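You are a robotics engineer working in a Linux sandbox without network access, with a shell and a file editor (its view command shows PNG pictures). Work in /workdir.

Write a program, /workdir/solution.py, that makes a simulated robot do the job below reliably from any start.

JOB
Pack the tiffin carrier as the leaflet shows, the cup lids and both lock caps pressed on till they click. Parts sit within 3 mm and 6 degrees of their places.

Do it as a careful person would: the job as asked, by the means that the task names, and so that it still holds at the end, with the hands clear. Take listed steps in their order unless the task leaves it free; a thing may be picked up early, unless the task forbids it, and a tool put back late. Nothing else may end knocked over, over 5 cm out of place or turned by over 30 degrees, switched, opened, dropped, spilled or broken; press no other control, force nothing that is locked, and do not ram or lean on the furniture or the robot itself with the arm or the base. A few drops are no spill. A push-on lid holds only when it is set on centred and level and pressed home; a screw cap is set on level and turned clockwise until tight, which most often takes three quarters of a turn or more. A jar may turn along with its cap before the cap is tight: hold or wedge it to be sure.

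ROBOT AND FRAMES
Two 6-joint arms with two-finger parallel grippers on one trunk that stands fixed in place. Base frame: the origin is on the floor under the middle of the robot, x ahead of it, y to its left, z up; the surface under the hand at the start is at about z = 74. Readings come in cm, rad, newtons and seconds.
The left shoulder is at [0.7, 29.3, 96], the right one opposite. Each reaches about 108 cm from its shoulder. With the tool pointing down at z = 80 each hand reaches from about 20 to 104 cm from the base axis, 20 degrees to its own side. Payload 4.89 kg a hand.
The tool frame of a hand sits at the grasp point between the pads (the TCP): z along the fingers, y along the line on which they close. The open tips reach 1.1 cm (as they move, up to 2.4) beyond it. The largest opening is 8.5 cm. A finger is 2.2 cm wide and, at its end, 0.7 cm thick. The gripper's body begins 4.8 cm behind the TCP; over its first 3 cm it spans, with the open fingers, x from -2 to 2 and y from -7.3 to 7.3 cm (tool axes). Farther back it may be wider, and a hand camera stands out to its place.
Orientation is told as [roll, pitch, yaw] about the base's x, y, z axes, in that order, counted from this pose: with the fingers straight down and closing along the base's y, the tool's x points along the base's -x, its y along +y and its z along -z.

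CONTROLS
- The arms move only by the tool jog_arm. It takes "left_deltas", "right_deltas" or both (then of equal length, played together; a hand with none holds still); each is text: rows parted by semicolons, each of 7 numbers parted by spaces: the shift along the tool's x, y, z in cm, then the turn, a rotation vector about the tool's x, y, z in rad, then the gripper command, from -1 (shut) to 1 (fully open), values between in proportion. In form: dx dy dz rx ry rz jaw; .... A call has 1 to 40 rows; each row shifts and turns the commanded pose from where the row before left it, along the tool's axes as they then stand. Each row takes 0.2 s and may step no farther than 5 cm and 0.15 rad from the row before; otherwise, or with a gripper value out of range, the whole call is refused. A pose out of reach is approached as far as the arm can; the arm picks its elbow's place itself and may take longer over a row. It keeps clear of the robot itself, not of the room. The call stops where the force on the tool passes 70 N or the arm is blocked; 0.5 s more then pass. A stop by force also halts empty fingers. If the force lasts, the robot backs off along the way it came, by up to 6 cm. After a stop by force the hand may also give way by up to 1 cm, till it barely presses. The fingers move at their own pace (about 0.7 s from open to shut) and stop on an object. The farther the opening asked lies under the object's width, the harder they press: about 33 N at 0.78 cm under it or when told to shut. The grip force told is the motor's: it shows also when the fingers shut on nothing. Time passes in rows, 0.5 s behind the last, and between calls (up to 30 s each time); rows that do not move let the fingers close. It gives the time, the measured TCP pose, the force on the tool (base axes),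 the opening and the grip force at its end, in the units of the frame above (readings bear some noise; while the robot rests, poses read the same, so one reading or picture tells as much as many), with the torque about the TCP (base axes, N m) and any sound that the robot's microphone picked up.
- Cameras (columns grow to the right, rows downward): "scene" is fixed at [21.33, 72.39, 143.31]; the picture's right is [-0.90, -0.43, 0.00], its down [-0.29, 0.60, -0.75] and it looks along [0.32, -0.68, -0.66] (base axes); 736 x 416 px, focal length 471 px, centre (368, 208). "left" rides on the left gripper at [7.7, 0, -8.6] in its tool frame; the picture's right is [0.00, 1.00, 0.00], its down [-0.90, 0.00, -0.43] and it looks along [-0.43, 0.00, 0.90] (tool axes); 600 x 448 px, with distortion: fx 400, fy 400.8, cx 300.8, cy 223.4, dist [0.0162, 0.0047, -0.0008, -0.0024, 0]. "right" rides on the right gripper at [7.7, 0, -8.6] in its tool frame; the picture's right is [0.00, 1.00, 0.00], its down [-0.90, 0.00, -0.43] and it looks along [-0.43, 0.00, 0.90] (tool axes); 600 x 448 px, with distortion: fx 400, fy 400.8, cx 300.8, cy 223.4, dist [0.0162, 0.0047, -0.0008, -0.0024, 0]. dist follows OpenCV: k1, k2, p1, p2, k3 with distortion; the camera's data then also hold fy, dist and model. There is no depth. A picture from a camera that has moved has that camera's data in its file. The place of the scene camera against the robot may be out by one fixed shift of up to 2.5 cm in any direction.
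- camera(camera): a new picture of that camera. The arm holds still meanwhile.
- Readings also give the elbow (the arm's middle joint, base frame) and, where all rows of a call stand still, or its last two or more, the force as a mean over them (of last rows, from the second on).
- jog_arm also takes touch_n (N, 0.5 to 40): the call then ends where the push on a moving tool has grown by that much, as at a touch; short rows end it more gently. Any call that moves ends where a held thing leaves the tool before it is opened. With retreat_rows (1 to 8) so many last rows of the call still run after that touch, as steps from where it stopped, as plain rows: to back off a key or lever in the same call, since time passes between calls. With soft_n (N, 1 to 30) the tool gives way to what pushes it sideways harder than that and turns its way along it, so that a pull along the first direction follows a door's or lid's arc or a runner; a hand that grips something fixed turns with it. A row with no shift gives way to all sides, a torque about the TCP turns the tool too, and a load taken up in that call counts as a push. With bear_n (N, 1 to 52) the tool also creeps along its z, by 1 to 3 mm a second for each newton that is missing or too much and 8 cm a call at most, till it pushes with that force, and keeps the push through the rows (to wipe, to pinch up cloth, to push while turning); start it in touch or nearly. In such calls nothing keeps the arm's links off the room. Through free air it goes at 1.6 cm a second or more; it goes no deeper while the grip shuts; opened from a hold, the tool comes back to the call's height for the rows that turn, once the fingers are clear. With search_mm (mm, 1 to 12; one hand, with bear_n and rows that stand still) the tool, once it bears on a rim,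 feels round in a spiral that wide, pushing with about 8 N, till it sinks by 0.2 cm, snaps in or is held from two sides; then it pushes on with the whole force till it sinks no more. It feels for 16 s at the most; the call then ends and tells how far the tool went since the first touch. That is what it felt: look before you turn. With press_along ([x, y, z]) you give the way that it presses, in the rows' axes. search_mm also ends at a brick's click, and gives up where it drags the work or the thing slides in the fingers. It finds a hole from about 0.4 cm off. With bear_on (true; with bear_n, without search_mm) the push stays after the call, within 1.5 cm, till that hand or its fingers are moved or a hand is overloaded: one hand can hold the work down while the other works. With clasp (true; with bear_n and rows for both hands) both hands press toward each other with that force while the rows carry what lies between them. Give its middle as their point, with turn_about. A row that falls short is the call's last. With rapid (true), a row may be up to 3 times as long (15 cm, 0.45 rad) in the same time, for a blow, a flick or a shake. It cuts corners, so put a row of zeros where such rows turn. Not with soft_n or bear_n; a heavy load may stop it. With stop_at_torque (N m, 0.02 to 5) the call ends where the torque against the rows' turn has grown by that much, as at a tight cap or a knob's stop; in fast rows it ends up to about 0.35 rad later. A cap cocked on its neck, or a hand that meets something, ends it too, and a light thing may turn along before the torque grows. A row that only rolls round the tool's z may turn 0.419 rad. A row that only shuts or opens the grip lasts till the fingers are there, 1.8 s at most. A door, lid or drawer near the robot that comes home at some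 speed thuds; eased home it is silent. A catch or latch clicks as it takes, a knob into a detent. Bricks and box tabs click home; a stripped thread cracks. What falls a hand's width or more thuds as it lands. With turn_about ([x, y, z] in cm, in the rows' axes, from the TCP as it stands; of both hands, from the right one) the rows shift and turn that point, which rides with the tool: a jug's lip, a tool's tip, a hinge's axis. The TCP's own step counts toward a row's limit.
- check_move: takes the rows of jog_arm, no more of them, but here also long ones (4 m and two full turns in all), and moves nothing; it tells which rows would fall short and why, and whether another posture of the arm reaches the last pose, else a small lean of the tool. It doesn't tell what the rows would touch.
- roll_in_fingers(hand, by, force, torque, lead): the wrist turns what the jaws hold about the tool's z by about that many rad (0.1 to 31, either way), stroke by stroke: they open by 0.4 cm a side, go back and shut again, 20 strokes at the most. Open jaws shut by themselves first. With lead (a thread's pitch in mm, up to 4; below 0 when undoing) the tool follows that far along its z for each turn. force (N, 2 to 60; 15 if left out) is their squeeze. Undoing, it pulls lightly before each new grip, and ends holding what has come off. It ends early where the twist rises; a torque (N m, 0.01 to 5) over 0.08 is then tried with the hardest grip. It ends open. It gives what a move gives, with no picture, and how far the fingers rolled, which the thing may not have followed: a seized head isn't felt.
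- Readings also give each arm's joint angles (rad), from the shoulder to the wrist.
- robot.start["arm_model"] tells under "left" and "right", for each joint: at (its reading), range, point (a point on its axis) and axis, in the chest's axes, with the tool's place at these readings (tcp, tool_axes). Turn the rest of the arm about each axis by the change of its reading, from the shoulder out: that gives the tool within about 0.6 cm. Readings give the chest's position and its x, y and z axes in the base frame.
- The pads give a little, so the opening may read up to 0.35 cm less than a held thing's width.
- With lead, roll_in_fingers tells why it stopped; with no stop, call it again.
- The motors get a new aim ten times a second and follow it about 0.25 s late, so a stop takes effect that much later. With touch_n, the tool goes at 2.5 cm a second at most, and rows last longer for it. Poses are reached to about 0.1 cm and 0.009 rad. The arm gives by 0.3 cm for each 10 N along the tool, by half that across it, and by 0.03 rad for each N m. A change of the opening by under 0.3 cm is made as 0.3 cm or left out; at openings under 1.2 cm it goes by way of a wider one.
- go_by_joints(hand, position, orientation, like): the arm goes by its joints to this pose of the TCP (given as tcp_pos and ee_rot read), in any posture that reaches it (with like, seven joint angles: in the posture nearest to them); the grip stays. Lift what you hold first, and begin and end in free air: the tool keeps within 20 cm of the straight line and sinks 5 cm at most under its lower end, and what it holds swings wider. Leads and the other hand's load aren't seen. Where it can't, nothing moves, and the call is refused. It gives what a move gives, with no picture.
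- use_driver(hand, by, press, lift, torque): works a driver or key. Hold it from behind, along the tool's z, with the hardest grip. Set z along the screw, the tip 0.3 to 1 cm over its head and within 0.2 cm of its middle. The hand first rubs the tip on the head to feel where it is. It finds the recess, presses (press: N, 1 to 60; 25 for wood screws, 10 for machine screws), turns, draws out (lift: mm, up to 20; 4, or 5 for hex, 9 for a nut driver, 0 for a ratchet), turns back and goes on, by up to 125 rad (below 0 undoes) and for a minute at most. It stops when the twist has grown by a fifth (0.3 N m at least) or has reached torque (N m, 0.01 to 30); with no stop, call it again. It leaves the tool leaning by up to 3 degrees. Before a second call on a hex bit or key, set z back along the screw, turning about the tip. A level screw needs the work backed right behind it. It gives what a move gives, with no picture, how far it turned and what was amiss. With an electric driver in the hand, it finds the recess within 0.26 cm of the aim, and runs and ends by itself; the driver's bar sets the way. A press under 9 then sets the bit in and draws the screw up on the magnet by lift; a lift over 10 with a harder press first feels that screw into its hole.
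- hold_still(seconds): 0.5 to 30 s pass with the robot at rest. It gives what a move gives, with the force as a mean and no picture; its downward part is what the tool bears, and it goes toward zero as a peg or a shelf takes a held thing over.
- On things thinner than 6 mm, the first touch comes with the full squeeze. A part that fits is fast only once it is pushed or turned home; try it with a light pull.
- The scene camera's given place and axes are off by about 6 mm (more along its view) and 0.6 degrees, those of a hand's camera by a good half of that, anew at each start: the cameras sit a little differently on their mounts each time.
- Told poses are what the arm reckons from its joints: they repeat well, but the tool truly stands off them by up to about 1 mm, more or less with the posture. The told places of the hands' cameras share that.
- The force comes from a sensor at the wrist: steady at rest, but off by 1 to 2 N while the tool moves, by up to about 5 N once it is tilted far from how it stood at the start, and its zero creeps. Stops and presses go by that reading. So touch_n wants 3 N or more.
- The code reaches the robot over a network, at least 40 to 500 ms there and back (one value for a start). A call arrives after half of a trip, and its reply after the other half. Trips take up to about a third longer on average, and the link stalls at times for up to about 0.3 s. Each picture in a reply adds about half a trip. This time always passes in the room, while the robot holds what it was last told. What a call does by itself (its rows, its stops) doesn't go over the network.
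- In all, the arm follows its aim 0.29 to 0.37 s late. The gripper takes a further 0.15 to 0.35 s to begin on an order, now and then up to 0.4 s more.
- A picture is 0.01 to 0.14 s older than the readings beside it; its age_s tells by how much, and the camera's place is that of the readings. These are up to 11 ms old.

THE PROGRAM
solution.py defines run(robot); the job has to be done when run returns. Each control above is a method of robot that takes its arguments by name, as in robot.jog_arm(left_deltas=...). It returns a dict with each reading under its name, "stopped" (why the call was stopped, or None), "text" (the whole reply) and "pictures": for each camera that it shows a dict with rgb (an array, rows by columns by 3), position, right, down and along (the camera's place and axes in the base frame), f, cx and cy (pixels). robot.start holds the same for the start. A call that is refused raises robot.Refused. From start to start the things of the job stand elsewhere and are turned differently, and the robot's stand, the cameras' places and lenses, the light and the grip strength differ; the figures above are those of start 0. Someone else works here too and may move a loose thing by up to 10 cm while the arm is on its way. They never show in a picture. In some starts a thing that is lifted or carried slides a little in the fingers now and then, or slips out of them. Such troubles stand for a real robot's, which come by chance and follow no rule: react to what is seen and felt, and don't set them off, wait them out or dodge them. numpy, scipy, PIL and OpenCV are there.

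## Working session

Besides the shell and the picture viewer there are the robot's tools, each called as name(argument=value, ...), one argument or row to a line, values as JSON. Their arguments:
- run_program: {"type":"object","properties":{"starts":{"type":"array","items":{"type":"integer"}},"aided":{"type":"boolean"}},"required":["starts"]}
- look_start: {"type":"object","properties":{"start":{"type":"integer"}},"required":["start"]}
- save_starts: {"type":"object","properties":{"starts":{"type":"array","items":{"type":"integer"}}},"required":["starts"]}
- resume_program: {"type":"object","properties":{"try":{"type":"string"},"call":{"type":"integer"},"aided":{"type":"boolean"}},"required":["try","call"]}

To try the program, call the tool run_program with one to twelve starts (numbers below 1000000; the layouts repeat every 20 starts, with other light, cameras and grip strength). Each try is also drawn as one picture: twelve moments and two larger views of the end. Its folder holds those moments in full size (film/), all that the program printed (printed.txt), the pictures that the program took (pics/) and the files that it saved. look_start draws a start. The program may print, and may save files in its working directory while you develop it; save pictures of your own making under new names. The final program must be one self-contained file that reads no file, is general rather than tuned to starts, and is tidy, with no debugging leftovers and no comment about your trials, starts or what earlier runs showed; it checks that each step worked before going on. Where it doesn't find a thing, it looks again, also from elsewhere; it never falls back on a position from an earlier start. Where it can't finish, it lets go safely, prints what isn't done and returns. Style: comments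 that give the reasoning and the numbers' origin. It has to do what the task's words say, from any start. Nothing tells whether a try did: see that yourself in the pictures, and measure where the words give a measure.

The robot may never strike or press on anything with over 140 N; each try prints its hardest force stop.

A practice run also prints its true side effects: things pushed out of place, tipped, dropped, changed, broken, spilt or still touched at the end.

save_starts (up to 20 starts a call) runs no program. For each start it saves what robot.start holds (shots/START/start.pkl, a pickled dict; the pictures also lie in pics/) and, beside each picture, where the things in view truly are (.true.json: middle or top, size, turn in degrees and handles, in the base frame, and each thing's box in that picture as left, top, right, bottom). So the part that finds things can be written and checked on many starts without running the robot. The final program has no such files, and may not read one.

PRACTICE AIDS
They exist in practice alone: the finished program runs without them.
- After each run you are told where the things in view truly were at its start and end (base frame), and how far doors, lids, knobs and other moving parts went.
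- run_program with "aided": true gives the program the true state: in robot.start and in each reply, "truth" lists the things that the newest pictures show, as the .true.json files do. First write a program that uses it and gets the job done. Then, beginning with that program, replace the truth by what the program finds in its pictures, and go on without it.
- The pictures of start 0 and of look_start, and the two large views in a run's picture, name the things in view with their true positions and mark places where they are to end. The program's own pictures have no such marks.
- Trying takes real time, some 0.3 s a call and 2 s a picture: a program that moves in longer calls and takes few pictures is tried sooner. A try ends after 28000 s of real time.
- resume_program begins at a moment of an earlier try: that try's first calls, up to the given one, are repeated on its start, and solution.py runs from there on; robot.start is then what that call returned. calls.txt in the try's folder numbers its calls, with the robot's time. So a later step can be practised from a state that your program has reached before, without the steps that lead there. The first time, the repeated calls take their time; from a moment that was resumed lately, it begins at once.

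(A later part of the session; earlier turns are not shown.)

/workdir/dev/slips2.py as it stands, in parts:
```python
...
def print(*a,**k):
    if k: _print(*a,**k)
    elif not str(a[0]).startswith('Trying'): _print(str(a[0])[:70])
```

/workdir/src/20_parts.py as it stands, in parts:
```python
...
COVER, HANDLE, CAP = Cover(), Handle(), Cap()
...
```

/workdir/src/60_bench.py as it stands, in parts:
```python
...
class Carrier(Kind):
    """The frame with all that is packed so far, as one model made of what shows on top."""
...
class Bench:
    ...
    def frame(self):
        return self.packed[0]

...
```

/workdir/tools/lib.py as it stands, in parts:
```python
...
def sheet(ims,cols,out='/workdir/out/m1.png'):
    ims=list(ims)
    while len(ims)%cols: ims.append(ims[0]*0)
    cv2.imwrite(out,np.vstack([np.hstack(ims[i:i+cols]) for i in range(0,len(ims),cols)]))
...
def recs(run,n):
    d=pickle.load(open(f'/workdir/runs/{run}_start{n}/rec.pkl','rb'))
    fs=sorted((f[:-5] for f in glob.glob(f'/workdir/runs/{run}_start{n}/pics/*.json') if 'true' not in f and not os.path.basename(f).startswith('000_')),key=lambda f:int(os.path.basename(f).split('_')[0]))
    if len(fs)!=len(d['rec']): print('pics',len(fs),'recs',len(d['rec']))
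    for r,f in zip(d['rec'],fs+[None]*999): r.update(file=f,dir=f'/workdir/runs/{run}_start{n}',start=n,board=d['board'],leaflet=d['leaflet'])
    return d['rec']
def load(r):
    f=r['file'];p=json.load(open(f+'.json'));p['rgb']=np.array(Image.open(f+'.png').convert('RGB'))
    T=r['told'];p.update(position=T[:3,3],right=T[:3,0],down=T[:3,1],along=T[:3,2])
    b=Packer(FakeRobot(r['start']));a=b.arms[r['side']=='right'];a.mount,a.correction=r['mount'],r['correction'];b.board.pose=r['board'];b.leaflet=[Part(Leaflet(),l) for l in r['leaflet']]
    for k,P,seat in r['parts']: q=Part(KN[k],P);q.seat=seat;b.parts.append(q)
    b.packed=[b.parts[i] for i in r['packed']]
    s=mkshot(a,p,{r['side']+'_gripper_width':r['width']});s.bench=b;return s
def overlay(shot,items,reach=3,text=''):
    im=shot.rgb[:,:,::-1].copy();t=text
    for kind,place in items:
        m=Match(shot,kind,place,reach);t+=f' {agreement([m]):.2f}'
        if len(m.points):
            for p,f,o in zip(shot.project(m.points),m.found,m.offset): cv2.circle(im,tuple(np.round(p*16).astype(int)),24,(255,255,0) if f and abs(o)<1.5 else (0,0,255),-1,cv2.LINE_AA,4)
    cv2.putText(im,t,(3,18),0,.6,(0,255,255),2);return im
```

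```bash
cd /workdir; export OMP_NUM_THREADS=1 OPENBLAS_NUM_THREADS=1; cat > /tmp/a.py <<'E'
exec(open('tools/lib.py').read())
R=recs('041',262)
ims=[]
for r in R:
    if r['n'] in (555,557,585,593,595,603,612,621,623,631,636,653):
        s=load(r);b=s.bench
        it=[(Carrier(b.packed),b.frame.pose)]
        if r['load']: it.append((CAP,s.tool@r['hold']))
        ims.append(overlay(s,it,text=str(r['n'])))
print([r['n'] for r in R if r['n']>540][:30])
sheet(ims,3)
E
python3 /tmp/a.py; cat src/60_bench*
```

```text
[541, 543, 545, 548, 555, 557, 564, 571, 578, 585, 593, 595, 597, 599, 601, 603, 606, 612, 621, 623, 631, 634, 636, 639, 641, 643, 645, 647, 649, 651]

# ---------------------------------------------------------------------------- knowing where things are

class Carrier(Kind):
    """The frame with all that is packed so far, as one model made of what shows on top."""

    name, distance = "carrier", 29
    least_shown = 0.12  # a load hides most of it

    def __init__(self, packed):
        top = [part for part in packed if part.kind.threaded or part.kind is FRAME][-1]
        self.height = 2 * moved(top.seat, top.kind.middle)[2]
        self.whole, self.pieces = [top], np.zeros((0, 7))
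        lids = [part for part in packed if part.kind in (COVER, HANDLE)]
        if lids or top is not packed[-1]:  # the tier's floor, or its rim too, is covered
            tier = [part for part in packed if part.kind in TIERS][-1]
            self.whole = lids
            # In the shadow of a held tier the navy rim stands out only by its colour.
            rim = edge(Tier.rim[:, :3], WARM)
            if top.kind not in (HANDLE, CAP):  # the handle's sleeves hide the eyes
                self.pieces = self.seated(tier, Tier.eyes if lids else np.vstack([rim, Tier.eyes]))

    @staticmethod
    def seated(part, edges):
        return np.c_[moved(part.seat, edges[:, :3]), edges[:, 3:6] @ part.seat[:3, :3].T, edges[:, 6]]

    def edges(self, eye):
        return np.vstack([self.pieces] + [self.seated(part, part.kind.edges(moved(inverse(part.seat), eye)))
                                          for part in self.whole])


class Bench:
    """The two arms and the map of the work place, and all the ways of looking that keep it true."""

    def __init__(self, robot):
        self.arms = [Arm(robot, side) for side in ("left", "right")]
        self.board = Part(Board(), upright((70, 0, TABLE)))  # a stand-in until the first survey
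        self.leaflet, self.pins, self.to_come = [], [], []
        self.parts, self.packed = [], []
        self.carrier_seen_by = None
        self.strays = {}  # the kinds of which one went astray, each with a height at which it may lie
        self.mirages = []  # finds that a close look did not bear out

    @property
    def frame(self):
        return self.packed[0]

    def loose(self, kind):
        return [part for part in self.parts if part.kind is kind and part.seat is None]

    def in_carrier(self, kind, place):
        middle = moved(place, kind.middle)
        return (length(middle[:2] - self.frame.pose[:2, 3]) < ROD_X + 1
                and middle[2] > self.frame.pose[2, 3] + 0.7 + kind.middle[2])

    def room(self, arm, opening=None, without=None):
        """What the arm meets as it is, or, with an opening, what the bare hand would meet."""
        things = [part for part in self.parts + self.leaflet + self.pins + self.to_come if part not in (without, arm.load)]
        if opening is None:
            return Room(arm.side, self.board, things, arm.opening, arm.load, arm.hold)
        return Room(arm.side, self.board, things, opening)

    # ---- moving about

    def route(self, arm, goal):
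        # Any loose thing may have been moved unseen, so the way leads over the tallest of them:
        # the bare frame, and later the handle.
        tallest = ROD_TOP if len(self.packed) < 2 else HANDLE.height
        return self.room(arm).route(arm.aim, goal, BOARD + tallest + 1.5)

    def park(self, arm):
        """Out of the other arm's way, high up in front of the arm's own shoulder."""
        spot = shift(40, PARKED_Y * (1 if arm.side == "left" else -1), 110) @ DOWN
        if length(arm.aim[:3, 3] - spot[:3, 3]) > 1:
            self.travel(arm, spot, alone=False)

    def travel(self, arm, goal, alone=True):
        for other in self.arms:
            if alone and other is not arm:
                self.park(other)
        route = self.route(arm, goal)
        if route is None:
            raise Setback(f"the {arm.side} hand finds no free way")
        arm.move(*route, step=3.0 if arm.load else 4.5)

    def view(self, arm, target, distance, dislike, without=None):
        """Takes a picture from the free viewpoint that is least disliked.

        dislike(direction, tool) is a cost in degrees; the direction points from the target to the eye.
        """
        arm.opening = FULL_OPENING  # the fingers leave the picture's middle on the way
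        room = self.room(arm)
        screens = np.vstack([part.shell for part in self.parts if part is not without]) - target
        screens = screens[(screens[:, 2] > 1) & (length(screens, axis=1) < distance)]
        options = []
        for yaw, pitch, extra in itertools.product(range(-180, 180, 20), (-36, -24, -12, 0, 11, 21), (0, 4, 9)):
            tool = arm.viewpoint(target, distance + extra, yaw, pitch)
            direction = unit(moved(tool, arm.mount[:3, 3]) - target)
            in_the_way = (length(np.cross(screens, direction), axis=1) < 2.5).sum() if without else 0
            swing = math.degrees(length(untwist(inverse(arm.aim) @ tool)[3:]))
            options.append((dislike(direction, tool) + 2 * extra + swing / 12 + min(in_the_way, 40), tool))
        options.sort(key=lambda option: option[0])
        tools = np.array([tool for _, tool in options])
        for tool in tools[reachable(arm.side, tools)]:
            if room.gaps(tool[None])[0] > 1.5 and self.route(arm, tool):
                self.travel(arm, tool)
                return arm.shoot()
        raise Setback(f"the {arm.side} hand finds no place to look from")

    def view_twice(self, arm, target, distance, part=None, apart=40):
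        """One picture from above and one from aside, which together give height and tilt.

        A part that lies on its side is best seen from where its top faces.
        """
        face = part.pose[:3, 2] * (1, 1, 0) if part and part.kind is not CAP else np.zeros(3)
        first = self.view(arm, target, distance, lambda way, _: angle_between(way, (0, 0, 1)), part)
        second = self.view(arm, target, distance, lambda way, _: (
            abs(angle_between(way, first.eye - target) - apart) + angle_between(way, (0, 0, 1)) / 4 - 60 * way @ face), part)
        return [first, second]

    # ---- the whole table

    def sweep(self, yaw=0):
        """Overlapping pictures from 46 cm, by each arm of its half of the table."""
        shots = []
        for arm, sign in zip(self.arms, (1, -1)):
            arm.opening = FULL_OPENING
            for x, y, pitch in ((60, 2, 12), (60, 26, 12), (60, 50, 12), (82, 50, 0), (82, 26, 0), (82, 2, 0)):
                tool = arm.viewpoint((x, sign * y, BOARD), 46, sign * yaw, pitch)
                self.travel(arm, self.room(arm).lifted(tool, 0))
                shots.append(arm.shoot())
        return shots

    def is_taken(self, kind, place):
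        """True far off the board, on the leaflet, whose drawings mimic the parts, and where a known part stands."""
        leeway = 40 if kind in self.strays else 22
        if (abs(moved(inverse(self.board.pose), place[:3, 3])[:2]) > np.divide(Board.size, 2) + leeway).any():
            return True
        for leaflet in self.leaflet:
            behind, aside, _ = moved(inverse(leaflet.pose), place[:3, 3])
            if behind > -2.5 and abs(aside) < 22 + behind:
                return True
        if kind in self.strays:  # it may have fallen into or onto another part
            return any(length(part.middle - moved(place, kind.middle)) < 1.3 for part in self.parts + self.mirages)
        return any(length(part.shell[:, :2] - place[:2, 3], axis=1).min() < 1.0
                   or gap_between(part.pose, place) < min(part.kind.radius, part.kind.distance / 5)
                   for part in self.parts if part.shell[:, 2].max() > place[2, 3] + 0.3)

    def missing(self, kind):
        return kind.count - sum(part.kind is kind for part in self.parts)

    def add_missing(self, kinds, shots):
        """Puts on the map what the pictures show of these kinds.

        Sunlight washes a colour out and shade blends it with the table's, so till the parts are
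        found for sure, the limits are also tried narrower and wider. Such finds count for less.
        """
        found = collections.defaultdict(list)
        for (leeway, least), kind in itertools.product(((0, 0.75), (-0.05, 0.7), (0.07, 0.7), (0.14, 0.65), (0.22, 0.5)), kinds):
            lies = itertools.product({BOARD, self.strays[kind]}, range(len(kind.rests))) if kind in self.strays else [(BOARD, 0)]
            if self.missing(kind):
                found[kind] += [(score - abs(leeway), place) for floor, way in lies
                                for score, place in detect(kind, shots, self.is_taken, floor, way, leeway)]
            for score, place in sorted(found[kind], key=lambda result: -result[0]):
                if score > least and self.missing(kind) and not self.is_taken(kind, place):
                    self.parts.append(Part(kind, place))

    def map_out(self, shots, kinds):
        # In any light the board is redder than the table, by 5 on that channel's scale.
        contrast, place = find_rectangle(self.board.kind, shots, BOARD, lambda shot: shot.channels[RED].clip(-2, 5) / 5,
                                         lambda points: np.ones(len(points)))
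        if contrast < 0.2:
            raise Setback("the work board was not found")
        self.board.pose = fit(self.board.kind, place, shots, spread(2, 2, 0, 0, 0, 3))[0]
        # Its known colour then tells each camera's tint. The redder half of the samples is bare board.
        spots = moved(self.board.pose, list(itertools.product(range(-16, 17), range(-43, 44), [1])))
        for arm in self.arms:
            seen = np.vstack([sample(shot.tinted, shot.project(spots))[shot.shows(spots), :2] for shot in shots if shot.arm is arm])
            redness = seen @ (1, -1)
            arm.tint = np.median(seen[redness > np.median(redness)], axis=0) - Board.colour

        def just_behind_board(points):
            behind, aside, _ = moved(inverse(self.board.pose), points).T
            return (behind > 16) & (behind < 38) & (abs(aside) < 40)

        contrast, place = find_rectangle(Leaflet(), shots, TABLE, lambda shot: shot.mask(Leaflet.colour), just_behind_board)
        self.leaflet = [Part(Leaflet(), place)] if contrast > 0.25 else []
        self.parts = []
        self.add_missing(kinds, shots)

    def calibrate(self, arm):
        """Finds how the camera truly sits on the hand, which is some millimetres off what is told.

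        A tier is seen from all sides; only the true mount lets one pose of it fit every picture.
        """
        home = np.array([70, 15 if arm.side == "left" else -15, BOARD])
        tiers = sorted((part for part in self.parts if part.kind in TIERS), key=lambda part: length(part.middle - home))
        for tier in tiers * 2:
            shots, felt = [], []
            for yaw, pitch in ((0, 21), (0, -24), (-80, 0), (-140, 11), (80, 0), (140, 11)):
                wish = arm.viewpoint(tier.middle, 27, yaw, pitch)
                shots.append(self.view(arm, tier.middle, 27, lambda _, tool: 3 * math.degrees(
                    length(untwist(inverse(wish) @ tool)[3:]))))
                felt.append(np.array(arm.reading("tcp_pos")))
            # The told camera and the told TCP differ by the told mount and by one fixed shift.
            turned = np.vstack([np.c_[shot.tool[:3, :3], np.eye(3)] for shot in shots])
            apart = np.concatenate([shot.told[:3, 3] - tcp for shot, tcp in zip(shots, felt)])
            arm.mount[:3, 3] = np.linalg.lstsq(turned, apart, rcond=None)[0][:3]
            start = fit_any_yaw(tier.kind, fit(tier.kind, tier.pose, shots[:1], LEVEL, (30, 15, 8))[0], shots[0], LEVEL)[0]
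            place, change = start, np.r_[np.zeros(6), untwist(arm.correction)]
            for reach in (24, 16, 12, 8, 5, 3, 2, 2):
                matches = [Match(shot, tier.kind, place, reach) for shot in shots]
                levers = np.vstack([np.c_[m.levers(start), -m.levers(m.shot.camera)] for m in matches])
                change += robust_step(matches, levers, reach, np.r_[FREE, spread(0.5, 0.5, 0.5, 0.5, 0.5, 0.5)], change)
                place, arm.correction = start @ twist(change[:6]), twist(change[6:])
            if min(agreement([Match(shot, tier.kind, place, 3)]) for shot in shots) > 0.5:
                return
            arm.correction = np.eye(4)
        raise Setback(f"the {arm.side} camera could not be calibrated")

    def survey(self):
        shots = self.sweep()
        self.map_out(shots, (*TIERS, FRAME, COVER))
        for arm in self.arms[::-1]:
            self.calibrate(arm)
        self.map_out(shots, KINDS)
        for kind in KINDS:
            self.search(kind)
        self.packed = self.loose(FRAME)
        self.frame.seat = np.eye(4)
        self.set_carrier(FRAME.levelled(self.frame.pose))

    def search(self, kind, arm=None, near=None):
        """Looks for the parts of a kind that are not on the map: near a point, then all over from three sides."""
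        if near is not None:
            self.add_missing([kind], self.view_twice(arm, near, kind.distance + 16, apart=25))
        for yaw in (-50, 50, 0):
            if self.missing(kind):
                self.add_missing(KINDS, self.sweep(yaw))
        if self.missing(kind):
            self.mirages = []
            raise Setback(f"a {kind.name} is nowhere to be seen")

    # ---- single parts

    def measure(self, part, shots):
        """The pose of a part from close pictures, or None where it isn't there."""
        kind, reaches = part.kind, (24, 14, 8, 5, 3, 2)
        place, score = fit(kind, part.pose, shots, FREE, reaches)
        if score < 0.85:  # a part that is tipped or turned can mislead a fit that starts from the old pose
            middle, yaw = moved(place, kind.middle), kind.rest_of(place)[1]
            guesses = [place, *tipped(kind, kind.levelled(place))]
            for way in range(len(kind.rests)):
                rough = [fit(kind, kind.centred(way, at, yaw), shots, spread(3, 3, 2, 0, 0, 0), reaches[:3])[0]
                         for at in (middle, part.middle)] + [kind.resting(way, (*middle[:2], BOARD), yaw)]
                rough = [fit_any_yaw(kind, guess, shots[0], LEVEL)[0] for guess in rough]
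                # Lying on its side, it looks much the same from above either way round.
                guesses += rough + [spun(kind, guess, 180) for guess in rough if way == 1]
            place, _ = best_fit(kind, guesses, shots, FREE, len(guesses), reaches[1:])
        place, score = settled(kind, place, shots)
        twin = any(length(other.middle - moved(place, kind.middle)) < 1.3 for other in self.packed if other.kind is kind)
        return place if score > 0.58 and not twin else None

    def find(self, arm, part):
        """Brings a loose part's pose up to date and gives the pictures. If it is gone, it is searched for."""
        kind = part.kind
        for farther in (0, 4):
            shots = self.view_twice(arm, part.middle, kind.distance + farther, part)
            place = self.measure(part, shots)
            if place is not None:
                break
        else:
            self.parts.remove(part)
            self.mirages += [part] * (kind in self.strays)
            self.strays[kind] = part.middle[2] - kind.middle[2] if self.in_carrier(kind, part.pose) else BOARD
            self.search(kind, arm, part.middle)
            raise Setback(f"the {kind.name} was not where it was expected")
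        part.pose = place
        if kind in (CUP, LID) and is_reversed(kind, place, shots):
            part.pose = settled(kind, place @ kind.resting(2), shots)[0]
        if kind is CAP and not self.faces_bore(arm, part):  # its outline hardly tells its ends apart
            part.pose = settled(CAP, place @ turn("z", 180), shots)[0]
        return shots

    def faces_bore(self, arm, cap):
        """Whether the bore is at the end at which the cap's pose has it. Seen from 42 degrees aside, it is dark."""
        axis = cap.pose[:3, 0]
        if cap.middle[2] > self.frame.pose[2, 3] + ROD_TOP - 0.9:  # only a rod holds it so high
            return axis[2] > 0
        shot = self.view(arm, cap.middle, 14, lambda way, _: angle_between(way, (0, 0, 1)) + 3 * min(
            abs(angle_between(way, sign * axis) - 42) for sign in (-1, 1)), cap)
        from_behind = np.dot(shot.eye - cap.middle, axis) > 0
        end = fit(CAP, cap.pose @ turn("z", 180 * from_behind), [shot], spread(0.3, 0.3, 0.1, 0, 0, 3), (14, 8, 5, 3))[0]
        bore, face = (sample(shot.colours, shot.project(moved(end @ CAP.lying, lathe(rings, count=12))))[:, 2]
                      for rings in ([(0.08, 0), (0.16, 0), (0.24, 0)], [(0.62, 0)]))
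        # The bore has a fifth of the brass's brightness at most, the closed end about as much.
        return (np.percentile(bore, 25) < 0.45 * np.median(face)) != from_behind

    # ---- the carrier

    def set_carrier(self, place):
        for part in self.packed:
            part.pose = place @ part.seat

    def fit_carrier(self, shots, doubt, reaches=(12, 8, 5, 3, 2)):
        """Updates the carrier's pose where the pictures bear it out. Gives their agreement."""
        place, score = fit(Carrier(self.packed), self.frame.pose, shots, doubt, reaches)
        if score > 0.58:
            self.set_carrier(place)
        return score

    def seat_on_rods(self, arm, tier, seat):
        """How a tier really sits, within its 1.4 mm of play on the rods, by two slanting pictures at right angles."""
        place = shift(*(tier.pose[:2, 3] - self.frame.pose[:2, 3])) @ self.frame.pose @ seat
        shots, taken = [], np.zeros(3)
        for _ in range(2):  # along a diagonal, both rods have the board behind them
            shots.append(self.view(arm, moved(place, (0, 0, 5)), 25, lambda way, _: (
                abs(angle_between(way, (0, 0, 1)) - 40) + 30 * np.ptp(abs(way @ place[:3, :2])) + 100 * abs(way @ taken)), tier))
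            taken = unit((shots[0].eye - tier.middle) * (1, 1, 0))
        place = fit(tier.kind, place, shots, spread(0.3, 0.3, 0.3, 0, 0, 2), (8, 5, 3, 2))[0]
        rods = Rods(seat[2, 3] + 5.5)  # from where they are clear of the tier's eyes
        self.set_carrier(fit(rods, place @ inverse(seat), shots, spread(0.1, 0.1, 0, 0, 0, 0.6), (5, 3, 2, 2))[0])
        return inverse(self.frame.pose) @ place

    def find_carrier(self, arm):
        """Measures the carrier with the arm that will load it, as the two arms differ by up to 2 mm."""
        carrier = Carrier(self.packed)
        for distance in (carrier.distance, carrier.distance + 12, carrier.distance):
            shots = self.view_twice(arm, moved(self.frame.pose, carrier.middle), distance)
            if self.fit_carrier(shots, spread(3, 3, 0.5, 0, 0, 20), (24, 14, 8, 5, 3, 2)) > 0.58:
                self.carrier_seen_by = arm
                return
            # It may have been moved by up to 10 cm.
            guesses = [shift(x, y) @ self.frame.pose for x, y in itertools.product(range(-12, 13, 2), repeat=2)]
            place = best_fit(carrier, guesses, shots[:1], LEVEL, 12, (16, 12, 8, 5))[0]
            place, score = fit_any_yaw(carrier, place, shots[0], LEVEL)
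            if score > 0.58:  # of the two ways round, take the one that keeps the filled seats filled
                self.set_carrier(place @ turn("z", 0 if place[:3, 0] @ self.frame.pose[:3, 0] > 0 else 180))
        raise Setback("the carrier was not found")
```

View /workdir/out/m1.png

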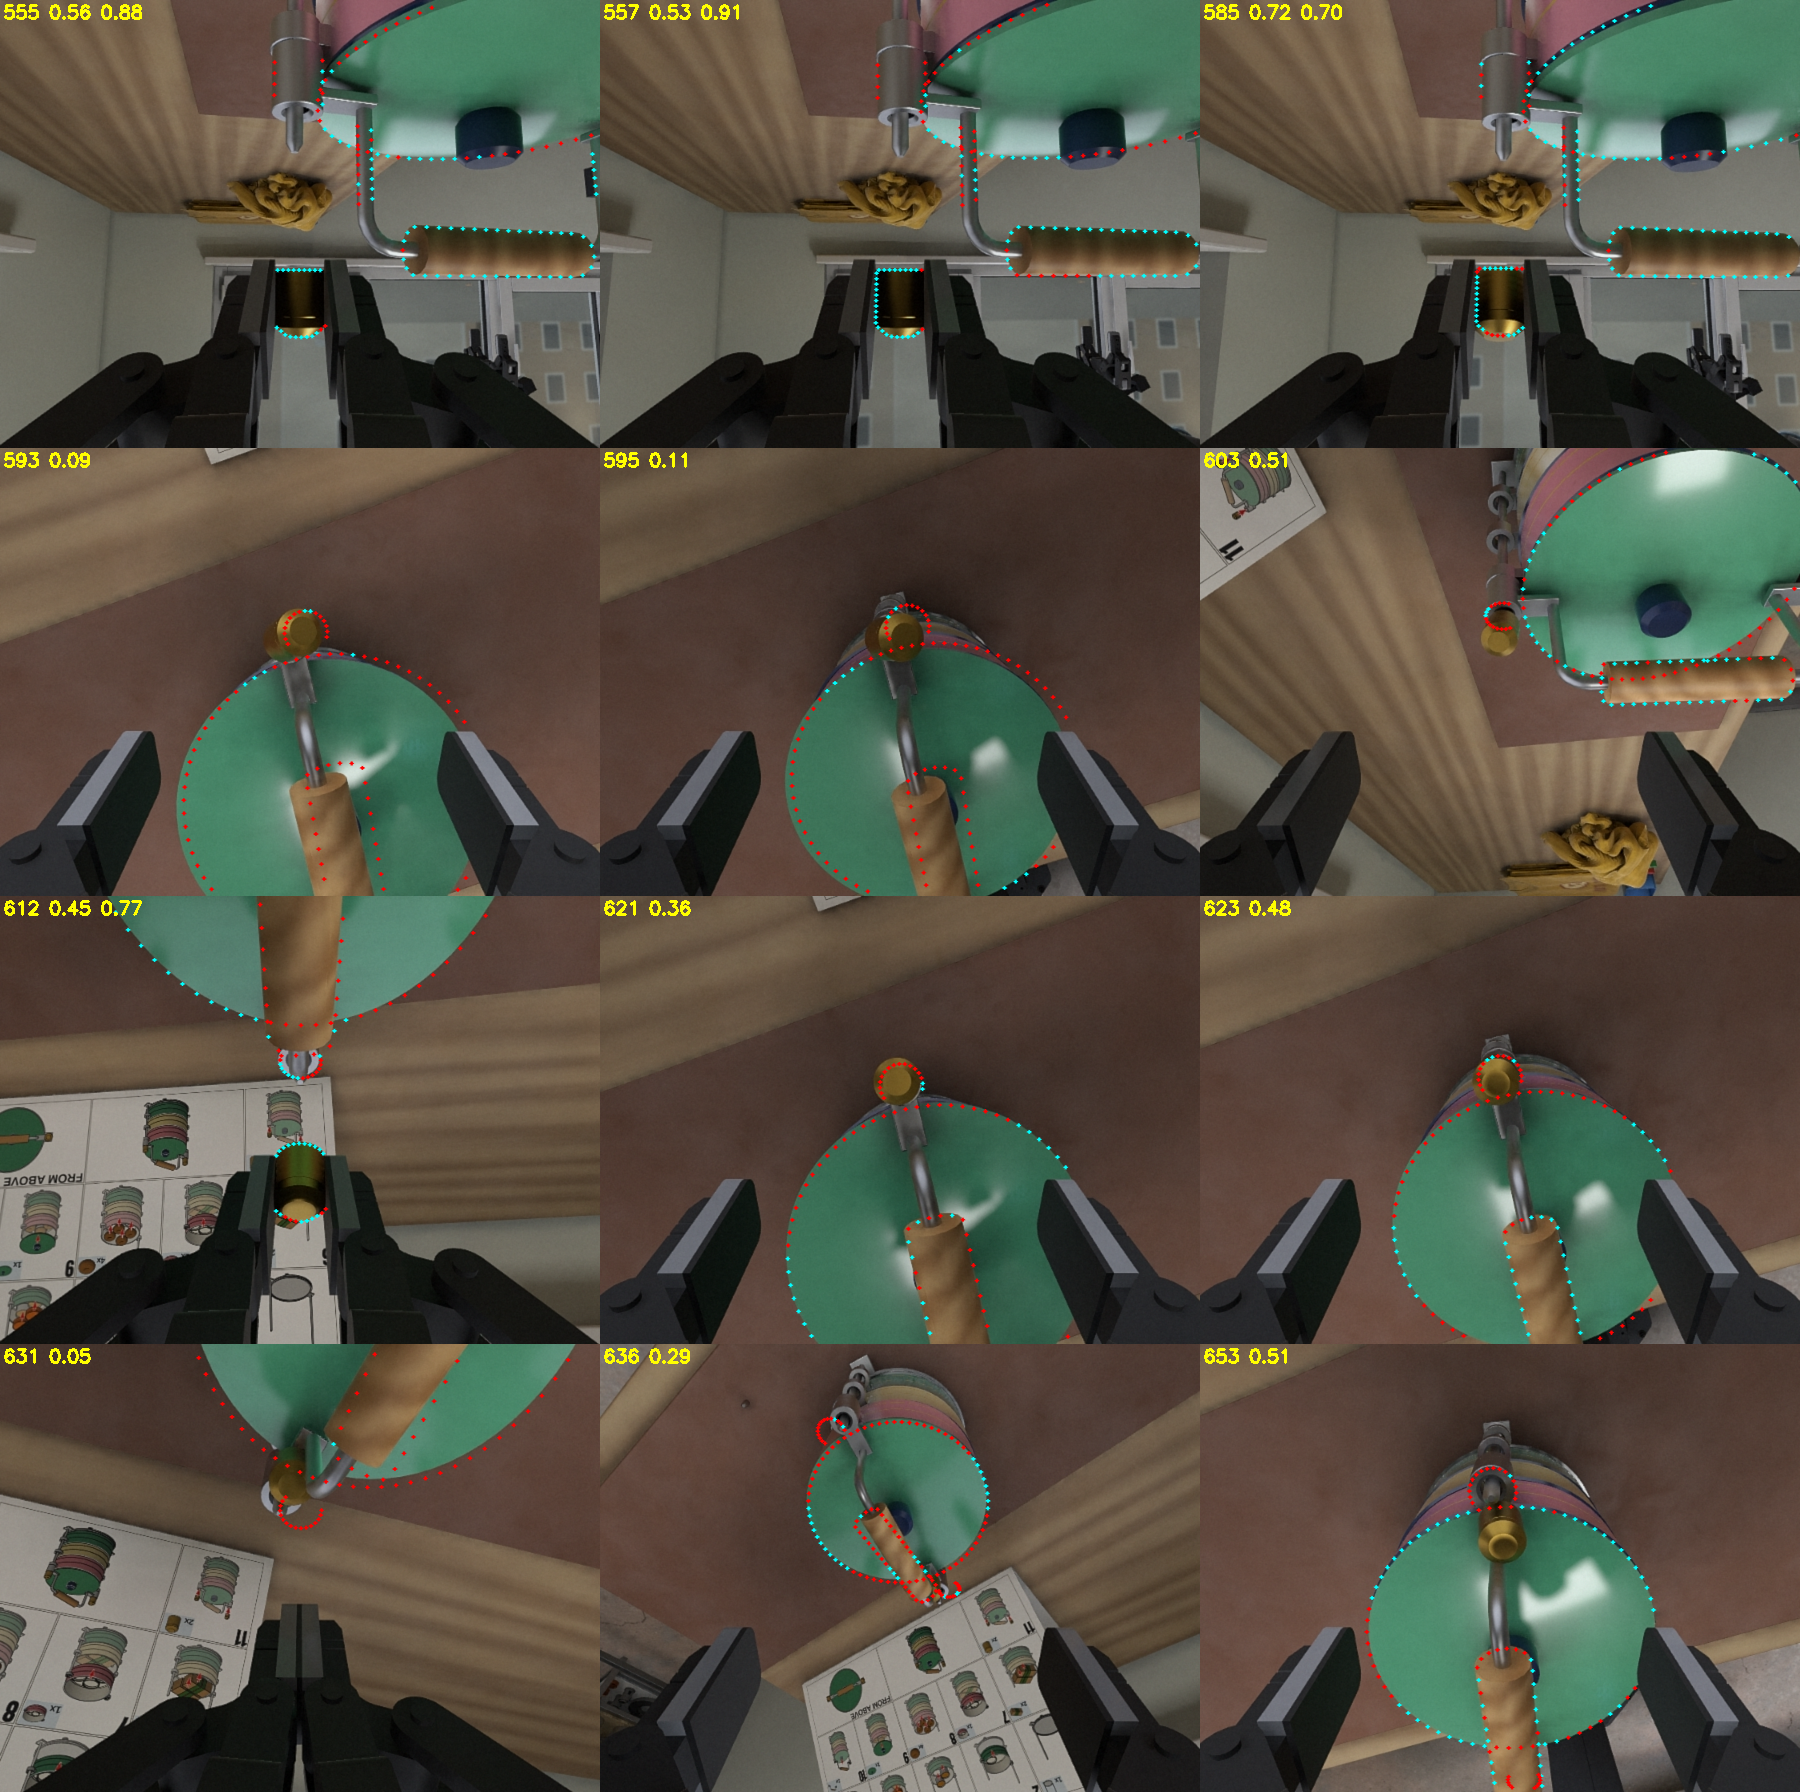

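```bash
cd /workdir; cat src/50_room*; grep -l "left the tool" runs/0[2-4]*/log.txt | wc -l; grep -B1 "left the tool" runs/0[2-4]*/log.txt | grep -A1 " press$" | cut -c1-200
```

```text
# ---------------------------------------------------------------------------- keeping clear

# The hand behind its fingers, as boxes in the tool frame with 4 mm to spare: linkage, base,
# camera, and the plug box opposite the camera.
HAND_BOXES = np.array([(-2, 2, -7.3, 7.3, -11, -4.8), (-3.9, 3.9, -4.2, 4.2, -18, -7.8),
                       (3.5, 9.6, -1.6, 1.6, -13, -7), (-5.9, -3, -1.8, 1.8, -13, -8.8)]) + (-0.4, 0.4) * 3
LINK_RADIUS = 6.0


class Part:
    def __init__(self, kind, place):
        self.kind, self.pose = kind, place
        self.seat = None  # once it is packed: its pose in the carrier's frame

    @property
    def middle(self):
        return moved(self.pose, self.kind.middle)

    @property
    def shell(self):
        return moved(self.pose, self.kind.shell)


def raised(frame, by):
    return shift(z=by) @ frame


def backed(tool, by):
    """The tool drawn back as nearly straight up as keeps its fingers on both sides of a part.

    Fingers that lean by over 40 degrees may reach in under something, so they also draw back along themselves.
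    """
    closing, fingers = tool[:3, 1], tool[:3, 2]
    return shift(*(by * unit((0, 0, 1) - closing * closing[2] - fingers * (fingers[2] > -0.77)))) @ tool


class Room:
    """What one arm has to keep clear of, at one opening and with or without a load."""

    def __init__(self, side, board, things, opening, load=None, hold=None):
        self.side, self.to_board = side, inverse(board.pose)
        self.points = np.vstack([thing.shell for thing in (board, *things)])
        self.tall = self.points[self.points[:, 2] > BOARD + 7]
        self.boxes = np.vstack([finger_boxes(opening), HAND_BOXES])
        corners = np.vstack([box_corners(box) for box in self.boxes])
        self.corners = np.vstack([corners, corners * (1, -1, 1)])
        self.hold = hold if load else None
        if load is not None:
            self.load_box = np.c_[load.kind.shell.min(0), load.kind.shell.max(0)]
            self.load_box[2, 0], self.load_radius = 0, load.kind.radius
            self.corners = np.vstack([self.corners, moved(hold, load.kind.body[::3])])

    def gap(self, tool, links):
        """The least distance from hand, load, wrist and forearm to anything; below 0 they overlap."""
        corners = moved(tool, self.corners)
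        over_board = (abs(moved(self.to_board, corners)[:, :2]) < Board.bounds[-1, :2]).all(1)
        gaps = [3.0, (corners[:, 2] - np.where(over_board, BOARD, TABLE)).min(), links[:, 2].min() - LINK_RADIUS - BOARD]
        near = self.points[((self.points > corners.min(0) - 3) & (self.points < corners.max(0) + 3)).all(1)]
        if len(near):
            local = moved(inverse(tool), near).T
            local[1] = abs(local[1])  # the hand is the same on both sides
            gaps.append(np.maximum(self.boxes.T[0::2, :, None] - local[:, None],
                                   local[:, None] - self.boxes.T[1::2, :, None]).max(0).min())
            if self.hold is not None:
                local = moved(inverse(tool @ self.hold), near)
                gaps.append(np.c_[self.load_box[:, 0] - local, local - self.load_box[:, 1],
                                  length(local[:, :2], axis=1) - self.load_radius].max(1).min())
        tall = self.tall[self.tall[:, 2] > links[:, 2].min() - LINK_RADIUS - 3]
        if len(tall):
            gaps.append(length(tall[:, None] - links, axis=2).min() - LINK_RADIUS)
        return min(gaps)

    def gaps(self, tools):
        return np.array([self.gap(tool, links) for tool, links in zip(tools, posture(self.side, tools)[3])])

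    def strain(self, tool, rise, way=raised):
        """The cost of coming down to a pose from `rise` above it; infinite where that can't be."""
        if tool[2, 2] > -0.25:  # the fingers have to point 15 degrees down at least
            return math.inf
        column = np.array([way(tool, by) for by in np.linspace(0, rise, 1 + math.ceil(rise / 2))])
        if not reachable(self.side, column).all():
            return math.inf
        span, roll, _, links = posture(self.side, column)
        gap = math.inf
        for step, step_links in zip(column, links):
            gap = min(gap, self.gap(step, step_links))
            if gap < 0.03:
                return math.inf
        return 6 * max(0, 0.5 - gap) + max(0, span.max() - 77) / 2 + abs(roll[0]) / 4

    def lifted(self, tool, height, longest=80.6):
        """The pose at no less than this height, drawn in toward the shoulder till the arm's span is short enough."""
        tool = raised(tool, max(0, height - tool[2, 3]))
        for _ in range(30):
            span, _, bearing, _ = posture(self.side, tool[None])
            if span[0] < longest:
                break
            tool = shift(-math.cos(bearing[0]), -math.sin(bearing[0])) @ tool
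        return tool

    def routes(self, start, goal, clear):
        """Lists of waypoints up, over and down. Between far places the tool keeps above a clear height."""
        lowest = max(start[2, 3], goal[2, 3], clear)
        if not clear or min(start[2, 3], goal[2, 3]) >= lowest - 3:
            yield [goal]
        for height in np.arange(lowest, max(lowest + 8, 114), 3.5):
            up, down = self.lifted(start, height), self.lifted(goal, height)
            yield [up, down, goal]
            yield [start @ shift(z=-6), self.lifted(start @ shift(z=-6), height), down, goal]  # out from under something
            for span in (76, 70, 62):  # a leaning tool stretches the arm as it spins, so it may do that nearer in
                yield [up, self.lifted(up, 0, span), self.lifted(down, 0, span), down, goal]
        if clear and self.hold is not None:  # a load keeps low till it is near, and may go in between the rods
            for more, aside in itertools.product((0, 2), lathe([(9, 0), (14, 0), (19, 0)], count=12)):
                over = raised(goal, more)
                near = shift(*aside) @ over
                yield [self.lifted(tool, clear + more) for tool in (start, raised(near, -30), near, over)] + [goal]

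    def route(self, start, goal, ceiling):
        """The best trade between a short way, a wide berth and a short fall for a load that slips, or None."""
        ends = np.array([start, goal])
        end_gaps = np.minimum(self.gaps(ends) - 0.15, (0.4, 1))
        longest = max(80.7, posture(self.side, ends)[0][0] + 0.1)
        clear = max(ceiling + tool[2, 3] - moved(tool, self.corners)[:, 2].min() for tool in ends)
        options, best, best_cost = [], None, math.inf
        for waypoints in self.routes(start, goal, clear if gap_between(start, goal) > 6 else 0):
            tools = np.vstack([glide(self.side, a, b, 1.5) for a, b in zip([start] + waypoints, waypoints)])
            falls = np.maximum(0, tools[:, 2, 3] - clear) * (self.hold is not None)
            options.append((len(tools) + falls.sum() / 6, waypoints, tools))
        for cost, waypoints, tools in sorted(options, key=lambda option: option[0]):
            if cost >= best_cost or not reachable(self.side, tools[len(tools) > 3 and 3:], longest).all():
                continue
            # It keeps 1 cm off everything, except near the plumb line of the start or of a goal with less room.
            steps = np.diff(np.vstack([[start], tools]), axis=0)
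            gain = 0.05 * np.cumsum(length(steps[:, :2, 3], axis=1) + 10 * length(steps[:, :3, :3], axis=(1, 2)))
            needed = np.minimum(1.0, np.minimum(end_gaps[0] + gain, end_gaps[1] + gain[-1] - gain))
            for tool, links, least in zip(tools, posture(self.side, tools)[3], needed):
                gap = self.gap(tool, links)
                cost += 10 * max(0, 2 - gap) ** 2 if gap > least else math.inf
                if cost >= best_cost:
                    break
            else:
                best, best_cost = waypoints, cost
        return best
43
runs/034_start224/log.txt-[551 1449s]   press
runs/034_start224/log.txt:[552 1452s]    jog {} stopped in row 3 (right hand): the held thing left the tool; the commanded pose is now the None tcp [83.11, -6.61, 99.69] F [0.3, 0.7, 1.3] w 0.0
--
runs/041_start262/log.txt-[623 1758s]   press
runs/041_start262/log.txt:[625 1763s]    jog {} stopped in row 5 (right hand): the held thing left the tool; the commanded pose is now the None tcp [83.5, -8.78, 103.13] F [0.6, -1.2, -0.4] w 0.0
--
runs/041_start264/log.txt-[643 1557s]   press
runs/041_start264/log.txt:[645 1561s]    jog {} stopped in row 3 (right hand): the held thing left the tool; the commanded pose is now the None tcp [82.02, -7.01, 103.68] F [-0.3, -1.0, 0.0] w 0.0
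```

```bash
cd /workdir; cat src/30_vision*
```

```text
# ---------------------------------------------------------------------------- seeing

class Shot:
    """A hand camera's picture, with what is needed to lay a model over it."""

    def __init__(self, picture, arm):
        self.arm, self.tool, self.told = arm, arm.aim, told_camera(picture)
        self.focal = np.array([picture["f"], picture.get("fy", picture["f"])])
        self.centre = np.array([picture["cx"], picture["cy"]])
        self.lens = np.array(picture.get("dist", np.zeros(5)), float)
        rgb = cv2.GaussianBlur(picture["rgb"].astype(np.float32), (0, 0), 0.7)
        self.size = np.array(rgb.shape[1::-1])
        # Ratios of colours hold through shade and exposure; the added 4 tames the grain in the dark.
        red, green, blue = cv2.split(np.log(rgb + 4))
        self.tinted = np.dstack([red - green, green - blue, rgb.mean(2)])
        # Where the red nears the top of its range, orange things are washed out by about this much.
        self.glare = 0.3 * np.clip((rgb[..., 0] - 220) / 30, 0, 1)
        # Each channel is scaled so that a step of 1 within two pixels stands clear of the grain.
        self.channels = [rgb.mean(2) / 7, ((red + green) / 2 - blue + self.glare) / 0.07, (green - blue) / 0.035,
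                         (green - red) / 0.07, (red - 2 * green + blue) / 0.04]
        fingers = finger_boxes(arm.reading("gripper_width"))
        self.fingers = np.vstack([fingers, fingers[:, [0, 1, 3, 2, 4, 5]] * (1, 1, -1, -1, 1, 1)])
        self.load = None  # the outline of a held part, once `hide` has marked it

    @property
    def camera(self):
        return self.told @ self.arm.correction

    @property
    def eye(self):
        return self.camera[:3, 3]

    @property
    def colours(self):
        """Each pixel's log(red / green), log(green / blue) and brightness, as in white light."""
        return self.tinted - np.float32([*self.arm.tint, 0])

    def project(self, points):
        local = moved(inverse(self.camera), points)
        x, y = (local[:, :2] / np.maximum(local[:, 2:], 0.1)).clip(-3, 3).T
        k1, k2, p1, p2 = self.lens[:4]
        r2 = x * x + y * y
        gain = 1 + k1 * r2 + k2 * r2 * r2
        return self.centre + self.focal * np.c_[x * gain + 2 * p1 * x * y + p2 * (r2 + 2 * x * x),
                                                y * gain + 2 * p2 * x * y + p1 * (r2 + 2 * y * y)]

    def point_at(self, pixel, z):
        """Where a pixel's ray meets a level plane. The lens bends it too little to matter here."""
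        ray = self.camera[:3, :3] @ np.r_[(pixel - self.centre) / self.focal, 1]
        return self.eye + ray * (z - self.eye[2]) / min(ray[2], -0.05)

    def shows(self, points):
        """Which points lie in the picture and behind neither the fingers nor the load."""
        pixels = self.project(points)
        shown = ((pixels > 3) & (pixels < self.size - 4)).all(1)
        if self.load is not None:
            shown &= sample(self.load, pixels[:, None])[:, 0] == 0
        low = shown & (pixels[:, 1] > self.centre[1])  # the fingers are in the picture's lower half
        if low.any():
            to_tool = inverse(self.tool)
            eye = moved(to_tool, self.eye)
            rays = (moved(to_tool, points[low]) - eye + 1e-9).T[:, None]
            sides = [(self.fingers[:, k::2] + grow - eye).T[..., None] / rays for k, grow in ((0, -0.05), (1, 0.05))]
            enter, leave = np.minimum(*sides).max(0), np.maximum(*sides).min(0)
            shown[low] = ~((enter < leave) & (enter > 0) & (enter < 0.97)).any(0)
        return shown

    def hide(self, points):
        self.load = np.zeros(self.size[::-1], np.uint8)
        hull = cv2.convexHull(self.project(points).astype(np.int32))
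        cv2.fillConvexPoly(self.load, hull, 255)
        cv2.polylines(self.load, [hull], True, 255, 12)

    def mask(self, colour, leeway=0.0):
        low, high = np.reshape(colour, (2, 2)).T + self.arm.tint + [[-leeway], [leeway]]
        warmer, yellower, light = cv2.split(self.tinted)
        return np.uint8((warmer + self.glare > low[0]) & (warmer < high[0]) & (light > 25)
                        & (yellower + self.glare / 2 > low[1]) & (yellower < high[1]))


def sample(image, pixels):
    """The image's values at (..., 2) pixel positions."""
    grid = pixels.astype(np.float32).reshape(len(pixels), -1, 2)
    values = cv2.remap(image, grid, None, cv2.INTER_LINEAR, borderMode=cv2.BORDER_REPLICATE)
    return values.reshape(pixels.shape[:-1] + image.shape[2:])


class Match:
    """A model's edges laid over a picture, each with the way to the nearest such edge in it."""

    def __init__(self, shot, kind, place, reach):
        edges = kind.edges_at(place, shot.eye)
        points = moved(place, edges[:, :3])
        shown = shot.shows(points)
        self.shot, self.enough_shown = shot, shown.mean() > kind.least_shown
        edges, self.points = edges[shown], points[shown]
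        self.offset, self.found = np.zeros(len(edges)), np.zeros(len(edges), bool)
        self.pull = np.zeros((len(edges), 3))  # how a point's motion moves its edge, in px per cm
        if len(edges):
            self.search(edges, place, reach)

    def search(self, edges, place, reach):
        shot = self.shot
        pixels = shot.project(self.points)
        along = unit(shot.project(self.points + 0.01 * edges[:, 3:6] @ place[:3, :3].T) - pixels)
        outward = along[:, ::-1] * (-1, 1)
        steps = np.arange(-reach - 2, reach + 3)
        lines = (pixels[:, None, None] + outward[:, None, None] * steps[:, None, None]
                 + along[:, None, None] * np.array([-1, 0, 1])[:, None])
        profile = np.zeros((len(edges), len(steps)))
        for channel in set(edges[:, 6].astype(int)):
            rows = edges[:, 6] == channel
            profile[rows] = sample(shot.channels[channel], lines[rows]).mean(2)
        fall = profile[:, :-2] - profile[:, 2:]
        before, here, after, steps = fall[:, :-2], fall[:, 1:-1], fall[:, 2:], steps[2:-2]
        merit = np.where((here >= before) & (here > after) & (here > 1),
                         np.sqrt(abs(here)) * np.exp(-(steps / reach) ** 2), 0)
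        best = np.arange(len(edges)), merit.argmax(1)
        bend = np.minimum(before[best] - 2 * here[best] + after[best], -1e-6)
        self.offset = steps[best[1]] + np.clip((before[best] - after[best]) / bend / 2, -0.5, 0.5)
        self.found = merit[best] > 0
        local = moved(inverse(shot.camera), self.points)
        slope = np.c_[outward, -(outward * local[:, :2]).sum(1) / local[:, 2]]
        self.pull = shot.focal[0] / local[:, 2:] * slope @ shot.camera[:3, :3].T

    def levers(self, axes):
        """How the edges move with a twist of the part in these axes."""
        return np.c_[self.pull @ axes[:3, :3], np.cross(self.points - axes[:3, 3], self.pull) @ axes[:3, :3]]


def agreement(matches, within=1.5):
    """The share of the shown edges that the pictures bear out; 0 where too little is shown."""
    if not any(match.enough_shown for match in matches):
        return 0.0
    return np.concatenate([m.found * np.exp(-(m.offset / within) ** 2 / 2) for m in matches]).mean()


def robust_step(matches, levers, reach, spread, so_far):
    """The least-squares step that closes the offsets, held by a prior and deaf to stray edges."""
    offsets = np.concatenate([match.offset for match in matches])
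    found = np.concatenate([match.found for match in matches])
    stiffness = np.diag(1 / np.square(spread))
    step = np.zeros(len(spread))
    for scale in (reach, reach / 2, reach / 4, reach / 4):
        weights = found / (1 + ((offsets - levers @ step) / max(scale, 0.7)) ** 2) / max(scale, 1.5) ** 2
        step = np.linalg.solve((levers.T * weights) @ levers + stiffness,
                               (levers.T * weights) @ offsets - stiffness @ so_far)
    return step


def spread(x, y, z, roll, pitch, yaw):
    """How far a guess may be off, in cm and degrees."""
    return np.r_[x, y, z, np.radians([roll, pitch, yaw])] + 1e-4


LEVEL = spread(3, 3, 0.15, 0, 0, 20)
FREE = spread(3, 3, 2, 25, 25, 20)


def fit(kind, guess, shots, doubt, reaches=(12, 8, 5, 3, 2), axes=None):
    """Moves a guessed pose until the part's edges lie on those in the pictures. Gives pose and agreement."""
    axes = shift(*moved(guess, kind.middle)) if axes is None else axes
    change, place = np.zeros(6), guess
    for reach in reaches:
        matches = [Match(shot, kind, place, reach) for shot in shots]
        change += robust_step(matches, np.vstack([m.levers(axes) for m in matches]), reach, doubt, change)
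        place = axes @ twist(change) @ inverse(axes) @ guess
    return place, agreement([Match(shot, kind, place, 3) for shot in shots])


def best_fit(kind, guesses, shots, doubt, keep=3, reaches=(12, 8, 5, 3, 2), axes=None):
    """Fits from the most promising of several guesses and gives the best outcome."""
    if len(guesses) > keep:
        guesses = sorted(guesses, key=lambda guess: -agreement(
            [Match(shot, kind, guess, reaches[0]) for shot in shots], reaches[0] / 3))[:keep]
    return max((fit(kind, guess, shots, doubt, reaches, axes) for guess in guesses), key=lambda result: result[1])


def spun(kind, place, degrees):
    """The pose turned about the vertical through the part's mark."""
    axis = shift(*moved(place, kind.mark))
    return axis @ turn("z", degrees) @ inverse(axis) @ place


def fit_any_yaw(kind, guess, shot, doubt):
    """As fit, for a part that may be turned any way about the vertical."""
    if kind.spin < 180 and abs(guess[2, 0 if kind is CAP else 2]) > 0.7:  # it is round
        return fit(kind, guess, [shot], doubt, (8, 5, 3))
    for step, reaches in ((15, (8, 5, 3)), (6, (4, 3, 2))):
        guesses = [spun(kind, guess, angle) for angle in range(0, 180 if tilt_of(guess) < 45 else 360, step)]
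        guess, score = best_fit(kind, guesses, [shot], doubt, 2, reaches)
    return guess, score


def settled(kind, guess, shots):
    """As fit, from a near guess. The part is taken to rest flat unless a tilt fits clearly better."""
    place, score = fit(kind, guess, shots, FREE, (5, 3, 2))
    flat, flat_score = fit(kind, kind.levelled(place), shots, spread(1, 1, 1, 0, 0, 10), (5, 3, 2))
    return (flat, flat_score) if flat_score > score - 0.07 else (place, score)


def tipped(kind, place, by=24):
    """The pose tipped to four sides, as a part lies across the board's edge."""
    middle = shift(*moved(place, kind.middle))
    return [middle @ turn("z", way) @ turn("x", by) @ turn("z", -way) @ inverse(middle) @ place
            for way in yaw_of(place) + np.arange(0, 360, 90)]


def patches(shot, colour, area, z, leeway):
    """The middles of the patches in a picture that have this colour and, at this height, about this area."""
    scale = shot.focal[0] / length(shot.point_at(shot.centre, z) - shot.eye)
    # Closing bridges a string, a rod or a hole; opening parts neighbours that touch in the picture.
    mask = shot.mask(colour, leeway)
    for operation, size in ((cv2.MORPH_CLOSE, 0.7), (cv2.MORPH_OPEN, 0.3 * math.sqrt(area))):
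        brush = cv2.getStructuringElement(cv2.MORPH_ELLIPSE, (round(size * scale / 2) * 2 + 1,) * 2)
        mask = cv2.morphologyEx(mask, operation, brush)
    _, _, stats, middles = cv2.connectedComponentsWithStats(mask)
    for pixels, middle in zip(stats[1:, cv2.CC_STAT_AREA], middles[1:]):
        point, right, below = (shot.point_at(middle + step, z) for step in ((0, 0), (1, 0), (0, 1)))
        if 0.45 < pixels * length(np.cross(right - point, below - point)) / area < 2.4:
            yield point


def painted_as(place, shots):
    """Which tier stands there, by the colour of its outer wall."""
    points = moved(place, circle(6.8, 3.0))
    outward = unit(points - moved(place, (0, 0, 3.0)))
    colours = np.vstack([sample(shot.colours, shot.project(points))[
        shot.shows(points) & ((outward * unit(shot.eye - points)).sum(1) > 0.25)] for shot in shots])
    if len(colours) < 8:
        return None
    return min(TIERS, key=lambda tier: length(np.median(colours[:, :2], axis=0) - tier.paint))


def is_reversed(kind, place, shots):
    """Whether a flat lid or a cup on its side is the other way round than its outline has suggested."""
    shot = shots[kind is CUP]
    top_shown = place[:3, 2] @ (shot.eye - moved(place, kind.middle)) > 0

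    def colour(radius, inset):  # on the end that faces the camera
        ring = circle(radius, kind.height - inset if top_shown else inset)
        return np.median(sample(shot.colours, shot.project(moved(place, ring))), axis=0)

    if kind is CUP:  # its top is yellow with dhal
        return abs(place[2, 2]) < 0.7 and (colour(1.2, 0)[1] > 0.45) != top_shown
    # From below, a lid shows a bright rim round a dark wall.
    return abs(place[2, 2]) > 0.7 and (colour(2.45, 0.15)[2] < 0.88 * colour(2.74, 0.15)[2]) == top_shown


def detect(kind, shots, is_taken, floor, way, leeway):
    """The scores and poses of the parts that pictures from high up show lying in this way on this floor."""
    found, tried, doubt = [], [], spread(1, 1, 1, 10, 10, 10)
    colour, area, mark = kind.sight(way)
    for point in (point for shot in shots for point in patches(shot, colour, area, floor + mark[2], leeway)):
        guess = kind.resting(way, point - mark)
        if is_taken(kind, guess) or any(gap_between(guess, other) < 0.7 for other in tried):
            continue
        tried.append(guess)
        near = [shot for shot in shots if shot.shows(moved(guess, kind.body[::4])).mean() > 0.7]
        near = sorted(near, key=lambda shot: length(shot.eye - point))[:3]
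        if not near or (kind in TIERS and painted_as(guess, shots) is not kind):
            continue
        place, _ = fit_any_yaw(kind, guess, near[0], spread(3, 3, 0.3, 2, 2, 20))
        place, score = fit(kind, place, near, doubt, (5, 3, 2))
        if score < 0.6:
            place, score = best_fit(kind, [place] + tipped(kind, place), near, doubt, 5, (8, 5, 3, 2))
        found.append((score, place))
    return found


def find_rectangle(kind, shots, z, likeness, may_lie_at):
    """Where on a level plane a rectangle stands out most from its surround, by each pixel's likeness to it."""
    shape, corner = (90, 170), np.array([30, -80])  # 1 cm cells over all that the arms reach
    points = np.c_[np.indices(shape).reshape(2, -1).T + corner, np.full(np.prod(shape), z)]
    votes, looks = np.zeros(shape), np.full(shape, 1e-3)
    for shot in shots:
        shown = shot.shows(points).reshape(shape)
        votes += shown * sample(likeness(shot), shot.project(points).reshape(*shape, 2))
        looks += shown
    maps = np.dstack([votes / looks, may_lie_at(points).reshape(shape)])
    inner = (kind.size[1] | 1, kind.size[0] | 1)
    outer = (inner[0] + 6, inner[1] + 6)
    results = []
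    for yaw in range(-30, 31):
        turning = cv2.getRotationMatrix2D((shape[1] / 2, shape[0] / 2), yaw, 1)
        share, allowed = cv2.split(
            cv2.warpAffine(maps, turning, shape[::-1], flags=cv2.INTER_LINEAR | cv2.WARP_INVERSE_MAP))
        inside, around = (cv2.boxFilter(share, -1, size, normalize=False) for size in (inner, outer))
        contrast = inside / np.prod(inner) - (around - inside) / (np.prod(outer) - np.prod(inner))
        _, top, _, spot = cv2.minMaxLoc(contrast * allowed)
        results.append((top, upright((*(corner + (turning @ (*spot, 1))[::-1]), TABLE), yaw)))
    return max(results, key=lambda result: result[0])
```

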